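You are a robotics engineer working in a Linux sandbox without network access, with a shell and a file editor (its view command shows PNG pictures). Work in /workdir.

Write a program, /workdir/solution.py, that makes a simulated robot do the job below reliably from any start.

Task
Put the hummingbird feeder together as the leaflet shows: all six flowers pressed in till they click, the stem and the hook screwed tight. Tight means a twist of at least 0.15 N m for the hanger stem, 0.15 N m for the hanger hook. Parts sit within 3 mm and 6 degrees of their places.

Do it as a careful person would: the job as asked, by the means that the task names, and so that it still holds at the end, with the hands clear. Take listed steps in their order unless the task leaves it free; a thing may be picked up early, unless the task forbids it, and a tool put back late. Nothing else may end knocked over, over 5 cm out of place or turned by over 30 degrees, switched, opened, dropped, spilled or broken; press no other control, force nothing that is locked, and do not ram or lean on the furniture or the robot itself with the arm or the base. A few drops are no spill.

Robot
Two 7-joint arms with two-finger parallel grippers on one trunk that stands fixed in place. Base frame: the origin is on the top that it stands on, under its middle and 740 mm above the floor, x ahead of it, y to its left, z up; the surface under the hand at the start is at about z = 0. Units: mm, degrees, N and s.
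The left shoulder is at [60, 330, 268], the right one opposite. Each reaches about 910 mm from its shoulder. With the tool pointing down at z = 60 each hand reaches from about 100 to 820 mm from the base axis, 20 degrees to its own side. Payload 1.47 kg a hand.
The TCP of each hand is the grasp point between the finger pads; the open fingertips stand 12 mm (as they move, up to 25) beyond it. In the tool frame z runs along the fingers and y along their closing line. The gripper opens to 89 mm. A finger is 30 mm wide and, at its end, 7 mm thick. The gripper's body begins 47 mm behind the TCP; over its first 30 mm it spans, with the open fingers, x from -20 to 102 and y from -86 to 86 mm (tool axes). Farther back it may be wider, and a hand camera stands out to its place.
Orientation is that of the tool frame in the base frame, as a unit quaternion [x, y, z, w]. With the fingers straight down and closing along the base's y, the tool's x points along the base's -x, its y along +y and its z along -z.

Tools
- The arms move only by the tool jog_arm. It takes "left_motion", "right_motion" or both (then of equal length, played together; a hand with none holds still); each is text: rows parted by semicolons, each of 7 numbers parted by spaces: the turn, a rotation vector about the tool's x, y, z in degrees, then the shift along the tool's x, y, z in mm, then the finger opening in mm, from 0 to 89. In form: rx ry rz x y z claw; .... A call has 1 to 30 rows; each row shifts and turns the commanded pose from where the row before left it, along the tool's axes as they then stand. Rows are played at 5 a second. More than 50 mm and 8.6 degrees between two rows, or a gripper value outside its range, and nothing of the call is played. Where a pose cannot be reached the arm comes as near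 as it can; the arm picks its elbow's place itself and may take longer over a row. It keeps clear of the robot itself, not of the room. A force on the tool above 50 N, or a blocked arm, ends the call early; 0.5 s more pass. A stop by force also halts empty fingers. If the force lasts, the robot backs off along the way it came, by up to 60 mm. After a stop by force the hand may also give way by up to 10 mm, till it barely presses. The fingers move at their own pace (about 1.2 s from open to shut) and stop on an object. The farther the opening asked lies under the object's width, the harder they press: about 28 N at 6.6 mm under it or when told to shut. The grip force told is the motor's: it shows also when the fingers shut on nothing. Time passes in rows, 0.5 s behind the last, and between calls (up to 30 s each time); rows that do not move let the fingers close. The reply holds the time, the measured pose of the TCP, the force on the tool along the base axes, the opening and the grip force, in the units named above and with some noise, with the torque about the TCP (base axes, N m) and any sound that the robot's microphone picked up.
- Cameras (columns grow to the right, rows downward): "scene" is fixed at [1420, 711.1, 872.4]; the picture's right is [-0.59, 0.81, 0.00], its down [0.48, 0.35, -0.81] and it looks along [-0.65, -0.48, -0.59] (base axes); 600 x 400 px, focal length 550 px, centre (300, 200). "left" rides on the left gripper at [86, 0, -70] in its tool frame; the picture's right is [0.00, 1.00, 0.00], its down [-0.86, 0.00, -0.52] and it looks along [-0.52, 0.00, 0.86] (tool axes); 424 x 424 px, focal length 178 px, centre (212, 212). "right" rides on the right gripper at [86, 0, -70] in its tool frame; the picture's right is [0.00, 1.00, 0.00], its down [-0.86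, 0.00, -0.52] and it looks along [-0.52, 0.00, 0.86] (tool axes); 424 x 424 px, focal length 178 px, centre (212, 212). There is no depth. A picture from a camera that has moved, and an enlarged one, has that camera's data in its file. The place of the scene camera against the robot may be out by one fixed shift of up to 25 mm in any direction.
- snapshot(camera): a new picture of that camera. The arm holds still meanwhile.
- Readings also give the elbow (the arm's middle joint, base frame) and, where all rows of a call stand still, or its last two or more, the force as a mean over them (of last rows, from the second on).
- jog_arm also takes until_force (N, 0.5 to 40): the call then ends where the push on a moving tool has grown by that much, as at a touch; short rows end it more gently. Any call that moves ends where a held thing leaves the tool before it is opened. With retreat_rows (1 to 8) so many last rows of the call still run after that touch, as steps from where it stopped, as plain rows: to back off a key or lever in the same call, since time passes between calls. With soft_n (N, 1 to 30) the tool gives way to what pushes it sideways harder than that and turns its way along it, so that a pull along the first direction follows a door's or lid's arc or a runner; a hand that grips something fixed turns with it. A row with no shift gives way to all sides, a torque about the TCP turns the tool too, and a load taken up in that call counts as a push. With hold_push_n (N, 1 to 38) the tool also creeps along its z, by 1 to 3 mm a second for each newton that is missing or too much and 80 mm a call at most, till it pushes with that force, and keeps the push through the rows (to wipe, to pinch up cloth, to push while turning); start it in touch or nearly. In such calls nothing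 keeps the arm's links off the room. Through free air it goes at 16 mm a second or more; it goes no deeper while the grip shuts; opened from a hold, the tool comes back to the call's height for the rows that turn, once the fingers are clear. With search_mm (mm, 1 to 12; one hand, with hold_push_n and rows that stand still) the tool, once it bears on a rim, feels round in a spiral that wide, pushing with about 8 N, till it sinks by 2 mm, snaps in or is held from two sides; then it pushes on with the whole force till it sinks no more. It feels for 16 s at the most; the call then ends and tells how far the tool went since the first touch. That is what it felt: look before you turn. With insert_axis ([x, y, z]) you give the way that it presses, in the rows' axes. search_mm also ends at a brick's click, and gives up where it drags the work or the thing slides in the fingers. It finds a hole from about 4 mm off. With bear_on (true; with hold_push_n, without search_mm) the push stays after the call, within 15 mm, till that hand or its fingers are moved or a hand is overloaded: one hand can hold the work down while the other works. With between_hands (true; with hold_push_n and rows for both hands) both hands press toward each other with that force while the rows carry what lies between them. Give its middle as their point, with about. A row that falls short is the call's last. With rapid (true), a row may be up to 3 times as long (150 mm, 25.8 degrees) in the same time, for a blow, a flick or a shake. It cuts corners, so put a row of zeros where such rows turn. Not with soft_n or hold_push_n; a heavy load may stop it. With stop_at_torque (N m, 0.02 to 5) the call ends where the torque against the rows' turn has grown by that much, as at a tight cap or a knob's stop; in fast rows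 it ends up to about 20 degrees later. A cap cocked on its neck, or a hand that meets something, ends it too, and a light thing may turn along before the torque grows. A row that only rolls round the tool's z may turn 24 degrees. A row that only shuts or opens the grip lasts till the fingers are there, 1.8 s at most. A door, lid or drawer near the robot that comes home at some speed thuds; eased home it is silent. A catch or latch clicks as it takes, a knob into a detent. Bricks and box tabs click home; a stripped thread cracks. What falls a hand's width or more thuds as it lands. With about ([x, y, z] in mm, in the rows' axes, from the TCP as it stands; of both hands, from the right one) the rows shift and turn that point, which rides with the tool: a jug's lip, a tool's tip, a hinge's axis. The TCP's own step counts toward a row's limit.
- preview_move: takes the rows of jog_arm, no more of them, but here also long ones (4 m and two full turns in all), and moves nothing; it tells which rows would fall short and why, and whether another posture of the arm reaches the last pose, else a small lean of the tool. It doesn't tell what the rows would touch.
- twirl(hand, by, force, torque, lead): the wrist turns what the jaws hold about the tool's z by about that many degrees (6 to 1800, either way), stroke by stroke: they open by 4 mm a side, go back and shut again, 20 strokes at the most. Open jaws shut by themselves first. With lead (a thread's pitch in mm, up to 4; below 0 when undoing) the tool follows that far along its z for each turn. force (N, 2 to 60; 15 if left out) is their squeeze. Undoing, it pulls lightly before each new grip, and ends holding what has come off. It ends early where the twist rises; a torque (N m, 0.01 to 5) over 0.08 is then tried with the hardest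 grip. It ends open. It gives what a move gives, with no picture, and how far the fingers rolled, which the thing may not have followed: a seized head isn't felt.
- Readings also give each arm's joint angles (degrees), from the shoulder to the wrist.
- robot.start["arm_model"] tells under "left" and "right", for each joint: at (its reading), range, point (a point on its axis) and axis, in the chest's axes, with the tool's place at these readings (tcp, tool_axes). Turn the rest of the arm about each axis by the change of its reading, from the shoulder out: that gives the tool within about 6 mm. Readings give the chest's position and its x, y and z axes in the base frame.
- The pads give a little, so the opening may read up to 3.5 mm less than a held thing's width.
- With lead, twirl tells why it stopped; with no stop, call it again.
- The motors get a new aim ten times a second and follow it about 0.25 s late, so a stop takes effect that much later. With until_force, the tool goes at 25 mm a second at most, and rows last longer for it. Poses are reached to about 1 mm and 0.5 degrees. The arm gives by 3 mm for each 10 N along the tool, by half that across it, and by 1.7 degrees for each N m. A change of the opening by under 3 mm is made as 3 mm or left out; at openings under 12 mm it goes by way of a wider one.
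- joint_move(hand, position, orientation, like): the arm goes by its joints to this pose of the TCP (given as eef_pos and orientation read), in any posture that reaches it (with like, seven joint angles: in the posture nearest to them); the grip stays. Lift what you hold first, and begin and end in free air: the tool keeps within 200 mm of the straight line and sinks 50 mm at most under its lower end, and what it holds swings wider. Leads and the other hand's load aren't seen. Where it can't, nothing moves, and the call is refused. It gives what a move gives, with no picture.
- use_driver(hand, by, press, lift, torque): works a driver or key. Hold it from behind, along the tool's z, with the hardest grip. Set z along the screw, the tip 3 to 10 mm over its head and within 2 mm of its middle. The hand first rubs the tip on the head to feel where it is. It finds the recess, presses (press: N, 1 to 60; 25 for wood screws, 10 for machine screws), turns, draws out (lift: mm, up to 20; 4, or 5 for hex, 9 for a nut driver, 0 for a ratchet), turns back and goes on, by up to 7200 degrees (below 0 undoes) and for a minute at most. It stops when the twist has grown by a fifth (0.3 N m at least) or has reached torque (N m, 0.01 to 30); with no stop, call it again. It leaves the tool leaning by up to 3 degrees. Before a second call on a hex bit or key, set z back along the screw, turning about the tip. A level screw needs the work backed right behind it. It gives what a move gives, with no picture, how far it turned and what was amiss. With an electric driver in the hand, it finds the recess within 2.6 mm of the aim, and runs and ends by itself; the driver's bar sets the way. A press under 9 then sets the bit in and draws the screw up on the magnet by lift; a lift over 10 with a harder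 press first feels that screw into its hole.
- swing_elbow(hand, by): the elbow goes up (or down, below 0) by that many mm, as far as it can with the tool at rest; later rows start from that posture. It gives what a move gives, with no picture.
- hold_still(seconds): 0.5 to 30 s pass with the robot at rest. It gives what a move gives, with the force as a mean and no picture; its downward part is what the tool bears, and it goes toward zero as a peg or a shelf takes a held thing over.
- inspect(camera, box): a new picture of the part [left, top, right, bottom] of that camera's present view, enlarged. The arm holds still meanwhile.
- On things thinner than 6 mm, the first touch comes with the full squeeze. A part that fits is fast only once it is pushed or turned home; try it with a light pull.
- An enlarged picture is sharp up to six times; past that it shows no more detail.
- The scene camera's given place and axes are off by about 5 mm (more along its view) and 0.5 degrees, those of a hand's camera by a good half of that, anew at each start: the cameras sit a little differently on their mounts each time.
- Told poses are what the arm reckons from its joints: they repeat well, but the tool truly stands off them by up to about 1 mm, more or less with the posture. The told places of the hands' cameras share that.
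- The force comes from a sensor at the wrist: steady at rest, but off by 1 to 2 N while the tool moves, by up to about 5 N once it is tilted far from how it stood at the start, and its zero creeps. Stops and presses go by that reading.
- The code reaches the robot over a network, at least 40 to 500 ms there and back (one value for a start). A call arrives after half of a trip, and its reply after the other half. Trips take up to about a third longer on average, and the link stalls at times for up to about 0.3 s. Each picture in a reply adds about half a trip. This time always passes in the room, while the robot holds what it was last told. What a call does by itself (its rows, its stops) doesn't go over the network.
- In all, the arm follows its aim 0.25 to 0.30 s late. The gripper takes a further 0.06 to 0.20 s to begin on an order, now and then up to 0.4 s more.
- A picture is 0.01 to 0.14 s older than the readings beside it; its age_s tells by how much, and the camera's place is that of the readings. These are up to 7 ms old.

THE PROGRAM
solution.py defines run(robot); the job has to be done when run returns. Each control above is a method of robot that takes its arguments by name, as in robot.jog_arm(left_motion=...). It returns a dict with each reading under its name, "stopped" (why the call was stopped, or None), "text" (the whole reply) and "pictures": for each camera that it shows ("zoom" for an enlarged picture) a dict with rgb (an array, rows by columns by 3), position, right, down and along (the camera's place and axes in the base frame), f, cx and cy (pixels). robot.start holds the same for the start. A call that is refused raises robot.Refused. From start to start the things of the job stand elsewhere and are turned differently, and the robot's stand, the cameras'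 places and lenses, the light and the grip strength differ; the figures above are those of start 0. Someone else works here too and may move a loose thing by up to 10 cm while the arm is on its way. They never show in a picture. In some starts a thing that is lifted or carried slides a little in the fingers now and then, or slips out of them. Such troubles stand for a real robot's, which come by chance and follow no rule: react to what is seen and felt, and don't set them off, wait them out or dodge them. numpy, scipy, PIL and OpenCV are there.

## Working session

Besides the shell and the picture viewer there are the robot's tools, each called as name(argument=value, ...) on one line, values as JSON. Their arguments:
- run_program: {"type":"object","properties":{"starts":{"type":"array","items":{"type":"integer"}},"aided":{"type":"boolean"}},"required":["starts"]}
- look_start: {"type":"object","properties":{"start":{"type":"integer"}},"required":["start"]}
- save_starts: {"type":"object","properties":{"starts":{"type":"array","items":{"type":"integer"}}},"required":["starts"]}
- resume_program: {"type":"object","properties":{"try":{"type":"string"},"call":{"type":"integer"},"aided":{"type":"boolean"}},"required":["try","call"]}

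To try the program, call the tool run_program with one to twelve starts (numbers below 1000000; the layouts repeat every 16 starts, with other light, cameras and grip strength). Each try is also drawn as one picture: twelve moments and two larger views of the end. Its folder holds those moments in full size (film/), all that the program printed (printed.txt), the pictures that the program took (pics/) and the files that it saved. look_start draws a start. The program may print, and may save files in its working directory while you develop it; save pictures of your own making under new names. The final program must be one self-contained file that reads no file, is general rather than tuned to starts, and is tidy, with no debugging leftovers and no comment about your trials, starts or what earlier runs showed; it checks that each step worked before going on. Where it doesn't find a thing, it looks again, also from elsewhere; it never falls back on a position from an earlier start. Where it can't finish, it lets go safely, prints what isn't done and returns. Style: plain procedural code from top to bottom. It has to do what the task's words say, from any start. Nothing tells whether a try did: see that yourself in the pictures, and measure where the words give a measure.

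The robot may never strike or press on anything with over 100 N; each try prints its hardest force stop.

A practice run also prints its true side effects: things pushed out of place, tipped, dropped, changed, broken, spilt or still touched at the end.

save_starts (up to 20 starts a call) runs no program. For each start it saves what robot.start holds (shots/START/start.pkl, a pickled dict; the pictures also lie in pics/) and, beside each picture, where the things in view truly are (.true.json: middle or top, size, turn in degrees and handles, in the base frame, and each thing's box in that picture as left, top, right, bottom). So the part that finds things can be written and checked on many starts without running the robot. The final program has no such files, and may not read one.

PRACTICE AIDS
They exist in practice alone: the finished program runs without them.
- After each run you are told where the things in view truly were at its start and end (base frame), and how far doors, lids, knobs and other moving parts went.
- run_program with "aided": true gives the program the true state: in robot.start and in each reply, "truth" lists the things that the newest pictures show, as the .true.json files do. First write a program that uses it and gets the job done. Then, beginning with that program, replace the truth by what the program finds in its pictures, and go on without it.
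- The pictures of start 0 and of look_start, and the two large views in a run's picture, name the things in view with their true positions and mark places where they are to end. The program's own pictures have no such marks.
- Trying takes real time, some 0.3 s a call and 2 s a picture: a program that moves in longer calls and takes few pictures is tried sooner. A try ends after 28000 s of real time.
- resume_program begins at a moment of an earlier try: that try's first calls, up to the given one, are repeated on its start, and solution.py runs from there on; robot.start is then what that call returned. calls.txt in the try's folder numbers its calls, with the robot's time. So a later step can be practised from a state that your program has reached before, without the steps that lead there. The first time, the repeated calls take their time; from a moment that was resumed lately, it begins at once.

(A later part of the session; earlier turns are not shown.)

```bash
cd /workdir && ls && wc -l src/*.py
```

```text
__pycache__
cal1.py
dbg.py
e.py
ed.py
fitshape.py
gather.py
lib0.py
mk.sh
mont.py
off.py
pics
runs
shots
shp.py
solution.py
src
src_032
src_035
src_040
src_041
src_old
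start0
t1.py
t10.py
t11.py
t12.py
t13.py
t14.py
t15.py
t16.py
t17.py
t18.py
t19.py
t2.py
t20.py
t21.py
t3.py
t4.py
t5.py
t6.py
t7.py
t8.py
t9.py
v
   21 src/a_head.py
   69 src/b_geom.py
   73 src/c_shapes.py
  211 src/d_fit.py
   96 src/e_room.py
  254 src/f_arm.py
  136 src/g_see.py
  290 src/h_survey.py
  151 src/i_plan.py
  315 src/j_handle.py
  196 src/k_steps.py
  118 src/x_dev.py
 1930 total
```

```bash
cd /workdir && cat src/j_handle.py
```

```text
# ---------------------------------------------------------------- taking and carrying parts

def holds(hand):
    """Whether the fingers still stand on the part that they took."""
    held = state["held"][hand]
    return held is not None and read(hand, "grip_width") > max(held["width"] - 6, 1.0)


def carried(hand):
    """The pose of the part in a hand, which must still be there."""
    if not holds(hand):
        raise RuntimeError(f"the {state['held'][hand]['kind']} has slipped out of the {hand} hand")
    return tool(hand) @ state["held"][hand]["pose"]


def grip(hand, kind, T, grasp):
    """Bring the open fingers round a part and close them on it."""
    G, width = grasp[:2]
    goal = T @ G
    move(hand, backed(goal, (goal[:3, 3] - state["aimed"][hand][:3, 3]) @ goal[:3, 2] - 3))
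    bumped = glide(hand, goal, 5, until_force=5) and np.linalg.norm(tool(hand)[:3, 3] - goal[:3, 3]) > 2.5
    if bumped or not max(width - 6, 1.0) < set_claw(hand, width - 11) < width + 4:
        state["failed grasps"].append(goal)
        set_claw(hand, width + 7)
        move(hand, backed(state["aimed"][hand], 45))
        raise RuntimeError(f"the {hand} hand did not get hold of the {kind}")
    held = inverse(tool(hand)) @ T
    held[1, 3] = inverse(G)[1, 3]
    state["held"][hand] = {"kind": kind, "pose": held, "width": width, "rest": T}


def pick(hand, part, grasp):
    """Go to a part, see that it is still there, lift it, and bring it in from the table's edge."""
    kind = part["kind"]
    park(OTHER[hand])
    set_claw(hand, grasp[1] + 7)
    travel(hand, backed(part["pose"] @ grasp[0], 45))
    view = portrait(hand, part)
    T = refine([view], kind, part["pose"], (2, 2, 0.2, 0.5, 0.5, 3), reach=3)
    if kind == "cover":
        there = agreement([view], kind, T) > 0.8 or len(sighted_marks(view, kind, T, 2)) > 1
    else:
        there = agreement([view], kind, T) > 0.47 * USUAL_AGREEMENT[kind]
        forget([part])
    if not there:
        state["failed grasps"].append(T @ grasp[0])
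        raise RuntimeError(f"the {kind} is no longer where it was")
    grip(hand, kind, T, grasp)
    forget([part])
    move(hand, shifted(state["aimed"][hand], 40 * UP), 10)
    inward = state["fixtures"]["board"][0, 3] - state["aimed"][hand][0, 3]
    ways = steps_aside(hand, [[share * inward, 0, rise] for share in (1, 0.6) for rise in (5, 25)]) if inward < -40 else []
    if ways and kind != "cover":
        move(hand, ways[0][0], 25)


def let_go(hand, away=45 * UP):
    """Open the fingers a little, and draw the hand off."""
    set_claw(hand, state["held"][hand]["width"] + 6)
    state["held"][hand] = None
    move(hand, shifted(state["aimed"][hand], away), 15)


def set_down(hand, places, rest=None):
    """Put a held part down on the first of some places that will do, lying as it lay or turned as `rest`."""
    held = state["held"][hand]
    kind, R = held["kind"], (held["rest"] if rest is None else rest)[:3, :3]
    for place in places:
        T = placing(hand, kind, held["pose"], held["width"], pose(place + UP * (6 - lowest(kind, pose(R=R))), R))[1]
        if T is not None:
            travel(hand, shifted(T, 15 * UP))
            slide(hand, -26 * UP, 4, until_force=3)
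            if kind == "cover":
                remember(kind, carried(hand))
            return let_go(hand)
    raise RuntimeError(f"there is no room to put the {kind} down")


def measure_held(hand, other_eyes=()):
    """See how the held part really sits in the fingers."""
    held, now = state["held"][hand], tool(hand)
    kind, T = held["kind"], carried(hand)
    views = [portrait(eye, {"kind": kind, "pose": T}) for eye in (hand, *other_eyes)]
    across = unit(np.cross(now[:3, 1], T[:3, 2]))
    frame = np.column_stack([across, np.cross(T[:3, 2], across), T[:3, 2]])
    snug = refine(views, kind, T, (0.6, 0.6, 0.3, 1, 1.5, 20), frame, reach=2.5)
    slid = refine(views, kind, T, (5, 0.6, 5, 1, 15, 20), frame, reach=8)
    T = slid if agreement(views, kind, slid) > agreement(views, kind, snug) + 0.04 else snug
    held["pose"] = inverse(now) @ T


def hand_over():
    """Pass the part in the left hand to the right one, in the air."""
    held = state["held"]["left"]
    kind = held["kind"]
    measure_held("left")
    plan = meeting(kind, inverse(held["pose"]), held["width"], 3.5)
    if plan is None:
        raise RuntimeError(f"the {kind} cannot be handed over")
    grasp, M = plan
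    set_claw("right", grasp[1] + 12)
    travel("left", M @ inverse(held["pose"]))
    travel("right", backed(M @ grasp[0], 55))
    measure_held("left")
    part = {"kind": kind, "pose": carried("left")}
    T = refine([portrait("right", part)], kind, part["pose"], (1.5, 1.5, 0.5, 1, 1, 3), reach=3)
    grip("right", kind, T, grasp)
    state["held"]["right"]["rest"] = upright(T)
    let_go("left", -60 * tool("left")[:3, 2])
    measure_held("right", ["left"])
    park("left")


def shove_feeder(places):
    """If something lies under the feeder's perch ring at one of some places, push the feeder away from it by the ring."""
    centre, state["unclear"] = on_feeder(0), []
    places = [place for place in places if 65 < span(place, centre) < 150]
    if not places:
        return
    place = places[-1] * [1, 1, 0]
    blocks = obstacles(*[part for part in state["parts"] if part["fitted"] or span(middle_of(part), place) < 1])
    blocks.append(block(pose(place), (-18, -18, 0), (18, 18, 30), 18))
    rims = np.vstack([circle(70, 24) + 5 * UP, circle(107, 24) + 32 * UP])
    pushes = [far * way for far in (70, 45) for way in circle(1, 24) if way @ (centre - place) > 0
              and distances(centre + far * way + rims, blocks[:-1]).min() > 1]
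    for push, hand, roll in product(sorted(pushes, key=lambda push: -span(centre + push, place)), HANDS[::-1], (90, -90, 180)):
        T = pose(centre - 132 * unit(push) + UP * (20 + finger_reach(0)), aim(bearing(push) + roll))
        ways = [shifted(T, share * (push + 15 * unit(push))) for share in (0, 0.25, 0.5, 0.75, 1)]
        if all(tightness(way, 0, blocks) < np.inf for way in ways) and all(workable(hand, way, blocks) for way in ways[::4]):
            park(OTHER[hand])
            set_claw(hand, 0)
            travel(hand, shifted(T, 30 * UP))
            if not glide(hand, T, 5, until_force=4):
                glide(hand, ways[-1], 5, until_force=7)
            move(hand, shifted(state["aimed"][hand], 50 * UP - 8 * unit(push)))
            set_claw(hand, 89)
            locate(hand, known("cover")[0])
            return


def fetch(parts, targets):
    """Get one of some parts into a hand that can put it at one of some poses; return that hand."""
    kind = parts[0]["kind"]
    hands = ("right",) if kind in ("cover", *SCREWED) else HANDS
    finals, costs = final_grasps(kind), {}

    def placing_cost(hand, k, grasp):
        G, width, _, family = grasp
        if (hand, k, family) not in costs:
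            costs[hand, k, family] = placing(hand, kind, inverse(G), width, targets[k], spare=8)[0]
        return costs[hand, k, family]

    for hand, k, part in product(hands, range(len(targets)), parts):
        grasp = best_grasp(hand, part, finals, lambda grasp: placing_cost(hand, k, grasp))
        if grasp:
            pick(hand, part, grasp)
            return hand
    for part in parts if kind in SCREWED else []:
        grasp = best_grasp("left", part, grasps(kind), lambda grasp: 0 if meeting(kind, *grasp[:2], 5) else np.inf)
        if grasp:
            pick("left", part, grasp)
            hand_over()
            return "right"
    for hand, part in product(HANDS, [part for part in parts if kind == "flower" and part["pose"][2, 2] < 0]):
        grasp = best_grasp(hand, part, [grasp for grasp in grasps(kind) if grasp[3][:2] == (4, 156)], lambda grasp: 0)
        if grasp:
            pick(hand, part, grasp)
            set_down(hand, free_places(kind), pose(R=aim(0, 63)) @ state["held"][hand]["pose"])
            raise RuntimeError("a flower that lay on its face had to be turned over first")
    for hand, part in product(HANDS, parts):
        grasp = best_grasp(hand, part, rough_grasps(part), lambda grasp: 0)
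        if grasp:
            pick(hand, part, grasp)
            set_down(hand, free_places(kind))
            raise RuntimeError(f"the {kind} had to be taken out into the open first")
    shove_feeder([middle_of(part) for part in parts if kind != "cover" and middle_of(part)[2] < PLATE_TOP])
    raise RuntimeError(f"the {kind} cannot be gripped where it lies")


def over(hand, foot):
    """The tool pose nearest to the present one that holds the part upright with its foot at a point."""
    held = state["held"][hand]["pose"]
    return pose(foot, upright(state["aimed"][hand] @ held)[:3, :3]) @ inverse(held)


def present(hand, targets, roll=0):
    """Carry the held part to where the camera sees both it and the first of some poses in reach; return that pose."""
    held = state["held"][hand]
    for target in targets:
        T = placing(hand, held["kind"], held["pose"], held["width"], target, roll)[1]
        if T is not None:
            travel(hand, shifted(peeking(T, held["kind"]), UP * 25 * (held["kind"] in ("cover", "moat"))))
            measure_held(hand)
            return target
    raise RuntimeError(f"the {held['kind']} cannot be brought to its place")


def lower(hand, point, depth, force=3.0):
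    """Lower the held part from just above a point until it touches; tell how deep below the point its foot came."""
    move(hand, over(hand, point + 3 * UP), 12)
    slide(hand, -(depth + 3) * UP, 2.5 if depth < 12 else 5, until_force=force)
    return point[2] - carried(hand)[2, 3]


def feel_in(hand, point, depth, enough, force=3.0):
    """Lower the held part into or onto its place, trying round about if it lands on the rim."""
    for offset in [0 * UP, *circle(1.2, 4), *circle(2.4, 7, 45)]:
        if lower(hand, point + offset, depth, force) > enough:
            return
        slide(hand, UP * max(3, point[2] + 3 - carried(hand)[2, 3]))
    raise RuntimeError(f"the {state['held'][hand]['kind']} does not go into its place")


def find_stud(hand, top, skip=None):
    """Measure where the end of a threaded stud is."""
    view = prepared(close_up(hand, top, 50), "stud", top, skip)
    T = refine([view], "stud", pose(top), STANDING, reach=5)
    if agreement([view], "stud", T) < 0.33:
        raise RuntimeError("the stud is not to be seen in its place")
    return T[:3, 3]


# ---------------------------------------------------------------- screwing

def twist(hand, axis, by, step, push=0.0, feed=0.0, **options):
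    """Turn the tool clockwise about an upright line, pressed down by `push` and sinking by `feed` millimetres."""
    start = state["aimed"][hand]
    count = int(abs(by) / step) + 1
    poses = [start, shifted(start, -push * UP)]
    for share in np.arange(1, count + 1) / count:
        poses.append(pose(axis - (push + feed * share) * UP, turn(-UP * by * share)) @ shifted(start, -axis))
    steps = [inverse(a) @ b for a, b in zip(poses, poses[1:])]
    rows = [np.concatenate([turn_vector(T[:3, :3]) * ([0, 0, 1] if step > 8 else 1), T[:3, 3]]) for T in steps]
    return play(hand, rows, loaded=True, **options)


def borne(hand):
    """The upward force on the tool at rest."""
    command("hold_still", seconds=0.6)
    return read(hand, "force")[2]


def feeder_rises(hand):
    """Whether the feeder goes up with the hand: it then stays the same in the hand's picture."""
    reds = []
    for way in (UP, -UP):
        reds.append(tint(snapshot(hand)["rgb"], "cover") > 1)
        slide(hand, 25 * way, 5, loaded=True)
    return (reds[0] ^ reds[1]).sum() < 0.1 * reds[0].sum()


def start_thread(hand, stud):
    """Set the held part on a stud and turn it until a light pull shows that the thread has caught."""
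    for offset in [0 * UP, 0 * UP, *circle(1.3, 4), *circle(2.2, 4, 45)]:
        axis = stud + offset
        move(hand, over(hand, axis + 5 * UP), 12)
        twist(hand, axis, -150 - read(hand, "joint angles")[6], 8)
        free = borne(hand)
        lower(hand, axis, 6)
        twist(hand, axis, 300, 8, push=4, feed=0.8)
        slide(hand, 8 * UP, 2, loaded=True)
        if borne(hand) < free - 1.0 or feeder_rises(hand):
            slide(hand, -4 * UP, 2, loaded=True)
            return axis
    raise RuntimeError(f"the thread of the {state['held'][hand]['kind']} does not catch")


def grip_anew(hand, axis, part):
    """Let go of a part on its thread, roll the hand back as far as it may go, and grip again."""
    kind, now = part["kind"], state["aimed"][hand]
    width, room = GRIPS[kind][0][1], read(hand, "joint angles")[6] + 160
    set_claw(hand, 42 if kind == "hook" else width + 10)
    move(hand, pose([*axis[:2], now[2, 3]], aim(heading_of(now))))
    twist(hand, axis, -(room // 180 * 180 if kind == "hook" else room), 23)
    found = set_claw(hand, 0)
    if found < 1:
        forget([part])
    if not max(width - 6, 1.0) < found < width + 4:
        raise RuntimeError(f"the {kind} is not felt on its stud")


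def tighten(hand, axis, torque, push):
    """Bear down and turn slowly; tell whether the part resisted with the torque asked."""
    slide(hand, -push * UP, 6, loaded=True)
    if twist(hand, axis, 70, 2.5, stop_at_torque=torque):
        return True
    slide(hand, push * UP, loaded=True)
    return False


def screw_tight(hand, part, axis):
    """Run a part down its thread, stroke by stroke, until it is seated and tight."""
    for _ in range(22):
        grip_anew(hand, axis, part)
        by = 160 - read(hand, "joint angles")[6]
        if not twist(hand, axis, by, 12, push=5, feed=by / 330, stop_at_torque=0.1):
            slide(hand, 5 * UP, loaded=True)
            continue
        grip_anew(hand, axis, part)
        if tighten(hand, axis, *TIGHTENING[part["kind"]]):
            return
    raise RuntimeError(f"the {part['kind']} does not come tight")


def rest_on(hand, axis, height, opening):
    """Let go of a screwed part and set the fingertips on top of it, to feel that it is all the way down."""
    set_claw(hand, 42)
    seated = axis * [1, 1, 0] + UP * (height + finger_reach(opening))
    move(hand, pose(seated + 9 * UP, aim(heading_of(state["aimed"][hand]))))
    twist(hand, axis, min(0, -read(hand, "joint angles")[6]), 23)
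    set_claw(hand, opening)
    if not slide(hand, -15 * UP, 3, until_force=3) or abs(tool(hand)[2, 3] - seated[2]) > 2.5:
        raise RuntimeError("the screwed part is not felt at its height")
```

```bash
cd /workdir && cat src/k_steps.py
```

```text
# ---------------------------------------------------------------- the steps of the leaflet

def on_feeder(height):
    """The point on the feeder's axis at a height above its foot."""
    return known("cover")[0]["pose"][:3, 3] + UP * (height - COVER_FOOT)


def put_cover_on():
    if not known("cover"):
        survey()
    cover, dish = known("cover")[0], known("dish")[0]
    set_claw("right", 89)
    locate("right", cover)
    calibrate("right", cover)
    state.setdefault("cover's place", cover["pose"][:3, 3])
    if span(cover["pose"][:3, 3], dish["pose"][:3, 3]) < 150:
        fetch([cover], [pose(state["cover's place"] + 6 * UP)])
        raise RuntimeError("the cover had to be taken off the dish first")
    locate("right", dish)
    foot = dish["pose"][:3, 3]
    targets = [pose(foot + COVER_FOOT * UP)]
    hand = fetch([cover], targets)
    present(hand, targets)
    feel_in(hand, foot + DISH_STUD * UP - 8 * UP, DISH_STUD - COVER_FOOT - 4, DISH_STUD - COVER_FOOT - 11, 4)
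    find_stud(hand, foot + DISH_STUD * UP)
    remember("cover", upright(carried(hand)), True)
    let_go(hand)


def set_flowers():
    for hand in [hand for hand in HANDS if hand not in state["calibrated"]]:
        set_claw(hand, 89)
        locate(hand, known("cover")[0])
        calibrate(hand, known("cover")[0])
    for _ in range(10):
        set_claw("left", 89)
        holes = open_holes("left")
        if len(known("flower", True)) == 6:
            return
        if not holes:
            raise RuntimeError("no hole of the cover is seen open")
        flowers = sorted(find("flower"), key=lambda part: span(middle_of(part), on_feeder(0)))
        targets = [pose(hole - 6.5 * UP) for hole in sorted(holes, key=lambda hole: -span(hole, shoulder("left")))]
        hand = fetch(flowers, targets)
        hole = present(hand, targets)[:3, 3] + 4.3 * UP
        view = prepared(close_up(hand, hole, 70), "cover", hole)
        seen = [at_height(view, pixel, hole[2]) for pixel in view["marks"]]
        seen = [place for place in seen if span(place, hole) < 8]
        if not seen:
            raise RuntimeError("the hole is not to be seen in its place")
        feel_in(hand, seen[0] + 2.2 * UP, 6, 3.5, 7)
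        let_go(hand)
    raise RuntimeError("the flowers do not stay in their holes")


def press_flowers():
    set_claw("right", 0)
    open_holes("right")
    if len(known("flower", True)) < 6:
        set_flowers()
        open_holes("right")
    if len(known("flower", True)) < 6:
        raise RuntimeError("not all six flowers are seen in their holes")
    seated = on_feeder(PLATE_TOP + 14.5 + finger_reach(0))[2]
    for count, flower in enumerate(known("flower", True)):
        before = on_feeder(0)
        if count:
            locate("right", known("cover")[0])
        if span(before, on_feeder(0)) > 20:
            raise RuntimeError("the feeder has been moved")
        above = pose([*flower["pose"][:2, 3], seated + 15], aim(bearing(before - shoulder("right"))))
        travel("right", above)
        for force in (18, 28, 39):
            slide("right", UP * (seated - 25 - state["aimed"]["right"][2, 3]), 3, until_force=force)
            if "snap" in state["reading"]["text"]:
                break
        if abs(tool("right")[2, 3] - seated) > 3.5:
            raise RuntimeError("a flower does not go down into its hole")


def screw_stem_on():
    axis = screw_part_on("stem", DISH_STUD, STEM_FOOT)
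    rest_on("right", axis, MOAT_FOOT, 15)
    twist("right", axis, 110, 8, push=12.5)
    slide("right", 75 * UP, 15)


def put_moat_on():
    set_claw("left", 89)
    locate("left", known("cover")[0])
    targets = [pose(on_feeder(MOAT_FOOT))]
    hand = fetch(find("moat"), targets)
    present(hand, targets)
    stem = known("stem", True)[0]
    T = refine([portrait(hand, stem)], "stem", stem["pose"], STANDING)
    top = apply(T, (STEM_STUD - STEM_FOOT) * UP)
    feel_in(hand, top, 13, 10)
    slide(hand, -(STEM_STUD - MOAT_FOOT - 9) * UP, 4, until_force=9)
    T = carried(hand)
    if T[2, 3] > on_feeder(MOAT_FOOT + 3)[2]:
        raise RuntimeError("the moat does not go down to the stem's collar")
    remember("moat", upright(T), True)
    let_go(hand)


def screw_hook_on():
    axis = screw_part_on("hook", STEM_STUD, HOOK_FOOT)
    rest_on("right", axis, HOOK_TOP, 0)
    slide("right", 30 * UP, 15)


def screw_part_on(kind, stud_height, foot_height):
    """Fetch a part and screw it down on its stud, or go on with it if it is already there; return its axis."""
    set_claw("right", 89)
    locate("right", known("cover")[0])
    if known(kind, True):
        axis, part = on_feeder(0), known(kind, True)[0]
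        part["pose"] = part["pose"] @ pose(R=turn(60 * UP))
        set_claw("right", 42)
        travel("right", pose(on_feeder(foot_height + GRIPS[kind][0][0] + 12), aim(bearing(part["pose"][:3, 0]) % 180 - 60)))
    else:
        targets = [pose(on_feeder(stud_height))]
        hand = fetch(find(kind), targets)
        present(hand, targets, 120)
        axis = start_thread(hand, find_stud(hand, on_feeder(stud_height), (known("stem", True) or [None])[0]))
        state["held"][hand] = None
        part = remember(kind, pose(on_feeder(foot_height)), True)
    screw_tight("right", part, axis)
    return axis


# ---------------------------------------------------------------- the job

def free_hands():
    """Put down whatever a hand still holds, and take both hands clear."""
    for hand in HANDS:
        if not holds(hand):
            state["held"][hand] = None
            if read(hand, "grip_width") > state["claw"][hand] + 1.5:
                set_claw(hand, read(hand, "grip_width") + 12)
    for hand in sorted(HANDS, key=holds):
        if holds(hand):
            kind = state["held"][hand]["kind"]
            set_down(hand, [state["cover's place"]] if kind == "cover" else free_places(kind))
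        park(hand)


def lower_and_let_go():
    """The last resort for a part that no place was found for: straight down until it rests, then off."""
    for hand in filter(holds, HANDS):
        slide(hand, -tool(hand)[2, 3] * UP, 5, until_force=3)
        let_go(hand, 100 * UP)


def attempt(step, tries):
    """Try a step until it works, with free hands and a new look round after trouble."""
    for count in range(tries):
        try:
            if count:
                free_hands()
            if count % 2 == 0 and count:
                survey()
            step()
            return True
        except Exception as trouble:
            print(f"Trouble: {trouble}.")
    return False


def begin(robot):
    start = robot.start
    state.update({"robot": robot, "reading": start, "chest": np.array(start["chest position"], float),
                  "fixtures": {}, "parts": [], "failed grasps": [], "unclear": [], "calibrated": set()})
    state["arms"] = {hand: {key: np.array(value, float) for key, value in start["arm_model"][hand].items()} for hand in HANDS}
    state["aimed"] = {hand: tool(hand) for hand in HANDS}
    state["claw"] = {hand: 89.0 for hand in HANDS}
    state["held"] = {hand: None for hand in HANDS}
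    state["mount"] = {hand: np.zeros(6) for hand in HANDS}
    state["white"] = {hand: np.ones(3) for hand in HANDS}


STEPS = [(survey, 2, "find the parts"), (put_cover_on, 6, "put the cover on"), (set_flowers, 16, "set the flowers in their holes"),
         (press_flowers, 4, "press the flowers in"), (screw_stem_on, 8, "screw the stem tight"),
         (put_moat_on, 8, "put the moat on"), (screw_hook_on, 10, "screw the hook tight")]


def run(robot):
    begin(robot)
    undone = list(STEPS)
    while undone and attempt(*undone[0][:2]):
        undone.pop(0)
    if not attempt(free_hands, 2):
        attempt(lower_and_let_go, 1)
    print("Not done: " + ", ".join(text for _, _, text in undone) + "." if undone else "The feeder is put together.")
```

```bash
cd /workdir && ls runs | tail -30 && cat src/x_dev.py && cat mk.sh
```

```text
035_start126
035_start127
036_start112
037_start125
038_start125
039_start125
040_start128
040_start129
040_start130
040_start131
040_start132
040_start133
040_start134
040_start135
040_start138
040_start139
040_start140
040_start142
041_start129
041_start140
041_start142
041_start143
041_start144
041_start145
041_start146
041_start147
041_start148
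041_start149
041_start152
041_start153

# ======== dev only
import pickle, os, traceback, time as _time
from PIL import Image
np.set_printoptions(precision=1, suppress=True, linewidth=220)
DEV = dict(n=0, calls=0, truth={}, depth=0, pics=[], maxtries=None, views=[])
_print = print
def print(*a, **k):
    if DEV.get('quiet'): return
    with open('log.txt', 'a') as f: _print(*a, file=f)
    if str(a[0]).startswith(('Trouble', 'Not', 'The', 'undone')): _print(now_(), *a)
def pp(T): return '%s tilt %.1f' % (np.round(T[:3, 3], 1).tolist(), angle(T[:3, 2], UP))
def now_(): return '[c%d t%.0f]' % (DEV['calls'], state['reading']['time'])
_command = command
def command(name, **a):
    DEV['calls'] += 1
    r = _command(name, **a)
    if r.get('truth'):
        DEV['truth'] = r['truth']
        for t in r['truth']:
            if 'leaflet' in t['name'] and np.abs(np.array(t['centre']) - DEV.setdefault('leaf', t['centre'])).max() > 1.5:
                DEV['leaf'] = t['centre']; print('The leaflet moved', t['centre'], t['yaw'])
    if r.get('stopped') and DEV.get('loud', True):
        h = 'left' if 'left_motion' in a or a.get('hand') == 'left' else 'right'
        print('     stop', now_(), r['stopped'][:22], 'torque' if 'torque' in r['stopped'] else 'force' if 'force on the tool changed' in r['stopped'] else r['stopped'][22:], tool(h)[:3, 3], 'F', r[h + '_force'], 'Tz', r[h + '_ft_torque'][2])
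    if name == 'hold_still' and a['seconds'] == 0.5: print('      Tz', r['right_ft_torque'][2], 'Fz', r['right_force'][2], 'z %.1f' % tool('right')[2, 3], 'j7', r['right_joint angles'][6])
    if 'leant' in r.get('text', ''): print('The arm leant', [l for l in r['text'].split('\n') if 'leant' in l])
    if 'heard' in r.get('text', ''): print('     ', now_(), [l for l in r['text'].split('\n') if 'heard' in l])
    return r
def truth_near(kind, p):
    c = [t for t in DEV['truth'] if kind in t['name']]
    if not c: return ''
    t = min(c, key=lambda t: np.linalg.norm(np.array(t['centre']) - p))
    return ' TRUE d=%s tilt %s' % (p - t['centre'], t['tilt'])
def overlay(v, kind, T):
    im = np.clip(v['rgb'], 0, 255).astype(np.uint8)
    if T is not None:
        for q in np.round(outline(v, SHAPES[kind], T)[1]).astype(int): im[q[1]-1:q[1]+1, q[0]-1:q[0]+1] = (0, 0, 255)
    for q in np.round(v.get('marks', [])).astype(int): im[max(q[1]-2,0):q[1]+2, max(q[0]-2,0):q[0]+2] = (0, 255, 255)
    return im
def keep(tag, views, kind, T, T0=None):
    DEV['n'] += 1
    Image.fromarray(np.hstack([overlay(v, kind, T) for v in views])).save('d%03d_%s.jpg' % (DEV['n'], tag), quality=88)
    with open('views.pkl', 'ab') as f:
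        pickle.dump((DEV['n'], tag, kind, T0, T, [{k: (np.clip(x, 0, 255).round().astype(np.uint8) if k == 'rgb' else x) for k, x in v.items() if k not in ('tint', 'mask', 'hidden')} for v in views], [dict(p) for p in state['parts']], DEV['truth']), f)
_refine = refine
def refine(views, kind, T, *a, **k):
    out = _refine(views, kind, T, *a, **k); DEV['last'] = (views, kind, T, out); return out
def traced(name, after=None):
    f = globals()[name]
    def g(*a, **k):
        DEV['last'] = None; t0 = _time.process_time()
        try: out = f(*a, **k)
        except RuntimeError as e:
            if DEV.get('last') and after and not getattr(e, 'kept', 0):
                v, kind, T0, T = DEV['last']; keep('FAIL_' + name, v, kind, T, T0); e.kept = 1
                print('  ', now_(), name, 'FAILED', 'd%03d' % DEV['n'], 'agree %.2f' % agreement(v, kind, T))
            raise
        text = after(out, *a) if after else ''
        if text is not None: print('  ', now_(), name, text, ('cpu %.0f' % (_time.process_time() - t0)) if _time.process_time() - t0 > 6 else '')
        return out
    g.__name__ = name; globals()[name] = g
def fitted_(tag, T=None):
    if not DEV.get('last'): return 'nothing'
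    v, kind, T0, T1 = DEV['last']; T = T1 if T is None else T; keep(tag + '_' + kind, v, kind, T, T0)
    return 'd%03d %s %s agree %.2f moved %s' % (DEV['n'], kind, pp(T), agreement(v, kind, T), T[:3, 3] - T0[:3, 3])
def _exam(out, hand, colour, point):
    p = state['parts'][-1]
    if DEV.get('last') and p is not DEV.get('lastpart') and not p['fitted'] and span(middle_of(p), point) < 70:
        DEV['lastpart'] = p; v = DEV['last'][0]; keep('exam_' + p['kind'], v, p['kind'], p['pose'])
        return 'd%03d %s %s agree %.2f' % (DEV['n'], p['kind'], pp(p['pose']), agreement(v, p['kind'], p['pose'])) + truth_near(p['kind'], middle_of(p))
    if DEV.get('last'): keep('exam_none', DEV['last'][0], 'flower', None)
    return 'NOTHING at %s d%03d' % (point, DEV['n'])
def _held(out, hand, *a):
    h = state['held'][hand]; T = tool(hand) @ h['pose']; v, kind, T0, _ = DEV['last']; keep('held_' + kind, v, kind, T, T0)
    return 'd%03d %s agree %.2f shift(tool) %s axis change %.1f w %.1f' % (DEV['n'], kind, agreement(v, kind, T), tool(hand)[:3, :3].T @ (T[:3, 3] - T0[:3, 3]), angle(T[:3, 2], T0[:3, 2]), read(hand, 'grip_width')) + truth_near(kind, apply(T, MIDDLES[kind]))
def _stock(hand, view, centre, f=take_stock):
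    keep('stock', [view], 'flower', None); return f(hand, view, centre)
take_stock = _stock
traced('survey', lambda out: str({k: (T[:2, 3].tolist(), round(bearing(T[:3, 0]))) for k, T in state['fixtures'].items()}) + str([(p['kind'], p['pose'][:2, 3].round().tolist()) for p in state['parts']]))
traced('locate', lambda out, h, p: h + ' ' + fitted_('locate') + truth_near(p['kind'], middle_of(p)))
traced('calibrate', lambda out, h, p: '%s %s ' % (h, np.round(state['mount'][h], 2).tolist()) + fitted_('cal'))
traced('examine', _exam)
traced('measure_held', _held)
traced('pick', lambda out, h, p, g: '%s %s w %.1f hd %.0f tl %.0f ' % (h, g[3], read(h, 'grip_width'), heading_of(tool(h)), angle(tool(h)[:3, 2], -UP)) + fitted_('pick'))
traced('find_stud', lambda out, *a: fitted_('stud'))
traced('lower', lambda out, h, p, *a: '%s depth %.1f hd %.0f tl %.0f' % (p, out, heading_of(tool(h)), angle(tool(h)[:3, 2], -UP)))
traced('borne', lambda out, h: '%.2f z %.1f j7 %.0f' % (out, tool(h)[2, 3], read(h, 'joint angles')[6]))
traced('twist', lambda out, h, ax, by, *a: None if by < 5 else 'by %.0f z %.1f j7 %.0f F %s T %s w %.1f' % (by, tool(h)[2, 3], read(h, 'joint angles')[6], read(h, 'force'), state['reading'][h + '_ft_torque'], read(h, 'grip_width')))
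traced('open_holes', lambda out, h: 'open %d filled %s' % (len(out), len(known('flower', True))))
def yaws():
    if not DEV['truth']: return ''
    r = command('snapshot', camera='scene'); y = {t['name'].split()[1]: t['yaw'] for t in r['truth']}
    return 'dish %s stem rel %s hook rel %s' % (y.get('dish'), wrap(y.get('dish', np.nan) - y.get('stem', np.nan)), wrap(y.get('stem', np.nan) - y.get('hook', np.nan)))
traced('rest_on', lambda out, h, *a: 'z %.1f %s' % (tool(h)[2, 3], yaws()))
traced('screw_stem_on', lambda out: yaws())
traced('hand_over'); traced('set_down'); traced('tighten', lambda out, *a: str(out) + ' ' + yaws())
STEPS = [(globals()[s.__name__], n, t) for s, n, t in STEPS]
_attempt = attempt
_free = free_hands
def free_hands():
    DEV['k'] = DEV.get('k', 0) + 1
    with open('state_free%d.pkl' % DEV['k'], 'wb') as f: pickle.dump((DEV['calls'], {k: v for k, v in state.items() if k != 'robot'}, state['robot'].start['pictures']), f)
    print('   ', now_(), 'free_hands', DEV['k']); return _free()
def attempt(step, tries):
    print('==', now_(), step.__name__)
    with open('state_%s.pkl' % step.__name__, 'wb') as f: pickle.dump((DEV['calls'], {k: v for k, v in state.items() if k != 'robot'}, state['robot'].start['pictures']), f)
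    def wrapped():
        try: step()
        except RuntimeError: raise
        except Exception: print('The crash', traceback.format_exc()); raise
    return _attempt(wrapped, min(tries, DEV['maxtries'] or tries))
def resume_at(robot, folder, name):
    calls, st, pictures = pickle.load(open('/workdir/runs/%s/state_%s.pkl' % (folder, name), 'rb'))
    state.update(st, robot=robot); robot.start = dict(robot.start, pictures=pictures); DEV['calls'] = calls
    undone = STEPS[[s[0].__name__ for s in STEPS].index(name):]
    while undone and attempt(*undone[0][:2]): undone.pop(0)
    attempt(free_hands, 2); print('undone', [s[2] for s in undone])
#!/bin/bash
cd /workdir; cat src/[a-w]_*.py src/x_dev.py "$1" > solution.py; python3 -m py_compile solution.py
```

```bash
cd /workdir && d=$(ls -d runs/041*145* | head -1); ls $d | head -30; tail -45 $d/log.txt | cut -c1-260; tail -30 $d/calls.txt | cut -c1-250
```

```text
calls.txt
d001_locate_cover.jpg
d002_cal_cover.jpg
d003_locate_dish.jpg
d004_pick_cover.jpg
d005_held_cover.jpg
d006_stud_stud.jpg
d007_locate_cover.jpg
d008_cal_cover.jpg
d009_locate_cover.jpg
d010_stock.jpg
d011_exam_flower.jpg
d012_exam_stem.jpg
d013_exam_moat.jpg
d014_stock.jpg
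d015_exam_flower.jpg
d016_exam_hook.jpg
d017_exam_flower.jpg
d018_exam_flower.jpg
d019_exam_flower.jpg
d020_exam_flower.jpg
d021_pick_flower.jpg
d022_held_flower.jpg
d023_locate_cover.jpg
d024_stock.jpg
d025_stock.jpg
d026_pick_flower.jpg
d027_held_flower.jpg
d028_locate_cover.jpg
d029_stock.jpg
     stop [c371 t585] stopped in row 6 (righ force [604.3 -87.6 154.5] F [-0.2, 0.0, 0.2] Tz -0.02
   [c372 t585] rest_on z 154.5 dish -112.0 stem rel 74.0 hook rel 153.0 
   [c373 t589] twist by 110 z 154.3 j7 -33 F [-5.5 -3.1 17. ] T [0.1, 0.29, 0.1] w 15.2 
   [c375 t591] screw_stem_on dish -115.0 stem rel 90.0 hook rel 134.0 
== [c375 t591] put_moat_on
   [c380 t600] locate left d062 cover [609.2, -83.0, 27.1] tilt 0.0 agree 0.97 moved [-0.  0. -0.] TRUE d=[ 0.2  0.  -4.1] tilt 0 
   [c391 t617] pick left (19, 24, 0, 11) w 53.6 hd -67 tl 13 d064 moat [576.7, 55.4, 7.5] tilt 22.4 agree 0.96 moved [ 0.6 -0.3 -0.1] 
   [c394 t621] measure_held d065 moat agree 0.95 shift(tool) [0.  0.3 0.1] axis change 0.5 w 53.6 TRUE d=[ 0.5 -0.5 -0.4] tilt 2 
   [c397 t625] lower [609.  -83.  164.6] depth 13.4 hd -30 tl 24 
== [c400 t630] screw_hook_on
   [c405 t638] locate right d066 cover [609.4, -82.1, 27.1] tilt 0.0 agree 0.94 moved [ 0. -0.  0.] TRUE d=[ 0.4  0.9 -4.1] tilt 0 
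   [c418 t674] pick left None w 23.9 hd -39 tl 0 d068 hook [716.5, 74.9, 23.0] tilt 114.7 agree 0.91 moved [-0.3  0.3 -0. ] 
   [c424 t686] set_down  
Trouble: the hook had to be taken out into the open first.
    [c424 t686] free_hands 1
   [c430 t695] locate right d069 cover [609.4, -82.5, 27.1] tilt 0.0 agree 0.94 moved [-0.  0. -0.] TRUE d=[ 0.4  0.5 -4.1] tilt 0 
   [c438 t709] examine d071 hook [491.7, 194.2, 21.1] tilt 100.1 agree 0.75 TRUE d=[-0.5 -0.4 -1.5] tilt 101 
   [c446 t730] pick left (5.6, -84, -8, 3) w 21.7 hd 119 tl 17 d072 hook [491.6, 194.9, 21.2] tilt 100.2 agree 0.92 moved [-0.1  0.7  0. ] 
   [c447 t730] measure_held d073 hook agree 0.94 shift(tool) [ 0.1 -0.2 -0.2] axis change 0.3 w 21.7 TRUE d=[-1.4  1.  -0.8] tilt 101 
   [c455 t745] measure_held d074 hook agree 0.90 shift(tool) [ 0.1  0.1 -0.1] axis change 0.4 w 21.7 TRUE d=[ 0.9 -0.8 -1.4] tilt 30 
   [c463 t755] measure_held d075 hook agree 0.74 shift(tool) [-0.2  0.3  0.1] axis change 0.6 w 4.9 TRUE d=[ 0.4  0.3 -0.8] tilt 30 
   [c466 t761] hand_over  
   [c468 t765] measure_held d076 hook agree 0.73 shift(tool) [ 0.5 -0.   0.1] axis change 0.5 w 4.9 TRUE d=[ 0.7 -0.6 -1.6] tilt 0 
   [c469 t765] find_stud d077 stud [608.7, -81.8, 164.6] tilt 0.0 agree 0.87 moved [-0.7  0.7  0. ] 
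   [c472 t770] borne -1.20 z 216.5 j7 -149 
     stop [c474 t773] stopped in row 5 (righ force [608.2 -82.4 208.5] F [-0.6, -0.7, -0.1] Tz 0.0
   [c474 t773] lower [608.7 -81.8 164.6] depth 2.5 hd 176 tl 1 
   [c476 t782] twist by 300 z 207.4 j7 135 F [-0.7  0.7  4.1] T [-0.03, 0.17, 0.01] w 4.9 
   [c478 t785] borne -5.30 z 211.1 j7 135 
   [c484 t798] twist by 196 z 208.1 j7 150 F [ 1.  -0.4  4.6] T [-0.08, 0.21, 0.01] w 4.9 
   [c490 t810] twist by 180 z 207.3 j7 149 F [ 0.  -0.4  5.3] T [-0.07, 0.21, 0.01] w 4.9 
   [c496 t823] twist by 180 z 206.1 j7 150 F [-3.  -0.8  7.3] T [-0.09, 0.18, 0.01] w 4.9 
   [c502 t835] twist by 180 z 206.0 j7 150 F [-0.2  0.4  6.9] T [-0.08, 0.26, 0.02] w 4.9 
   [c508 t847] twist by 180 z 205.9 j7 150 F [-2.8 -1.6  6.1] T [-0.03, 0.14, 0.01] w 4.9 
   [c514 t859] twist by 180 z 205.7 j7 150 F [0.6 1.2 4.9] T [-0.1, 0.23, 0.0] w 4.9 
     stop [c520 t869] stopped in row 8 (righ torque [608.5 -80.9 205.6] F [-0.4, 0.0, -0.2] Tz -0.01
   [c520 t869] twist by 180 z 205.6 j7 35 F [-0.4  0.  -0.2] T [-0.05, -0.02, -0.01] w 4.9 
     stop [c526 t880] stopped in row 5 (righ torque [610.5 -79.8 205. ] F [-0.3, 0.7, 0.2] Tz 0.01
   [c526 t880] twist by 70 z 205.0 j7 -129 F [-0.3  0.7  0.2] T [-0.11, 0.13, 0.01] w 4.9 
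   [c527 t880] tighten True dish -127.0 stem rel 90.0 hook rel -13.0 
     stop [c532 t887] stopped in row 6 (righ force [609.4 -82.  236.5] F [-0.2, -0.2, 0.1] Tz -0.02
   [c533 t887] rest_on z 236.5 dish -127.0 stem rel 90.0 hook rel -13.0 
== [c534 t889] free_hands
    [c534 t889] free_hands 2
The feeder is put together.
505 841.0 s jog_arm
506 842.8 s jog_arm
507 846.6 s jog_arm
508 847.6 s jog_arm
509 849.2 s jog_arm
510 850.3 s jog_arm
511 852.8 s jog_arm
512 854.6 s jog_arm
513 859.0 s jog_arm
514 860.1 s jog_arm
515 861.7 s jog_arm
516 862.7 s jog_arm
517 865.3 s jog_arm
518 867.1 s jog_arm
519 869.2 s jog_arm
520 870.8 s jog_arm
521 871.8 s jog_arm
522 874.2 s jog_arm
523 876.0 s jog_arm
524 877.5 s jog_arm
525 879.7 s jog_arm
526 879.8 s snapshot
527 881.5 s jog_arm
528 882.7 s jog_arm
529 883.7 s jog_arm
530 885.3 s jog_arm
531 887.0 s jog_arm
532 887.1 s snapshot
533 888.6 s jog_arm
534 892.2 s joint_move
```

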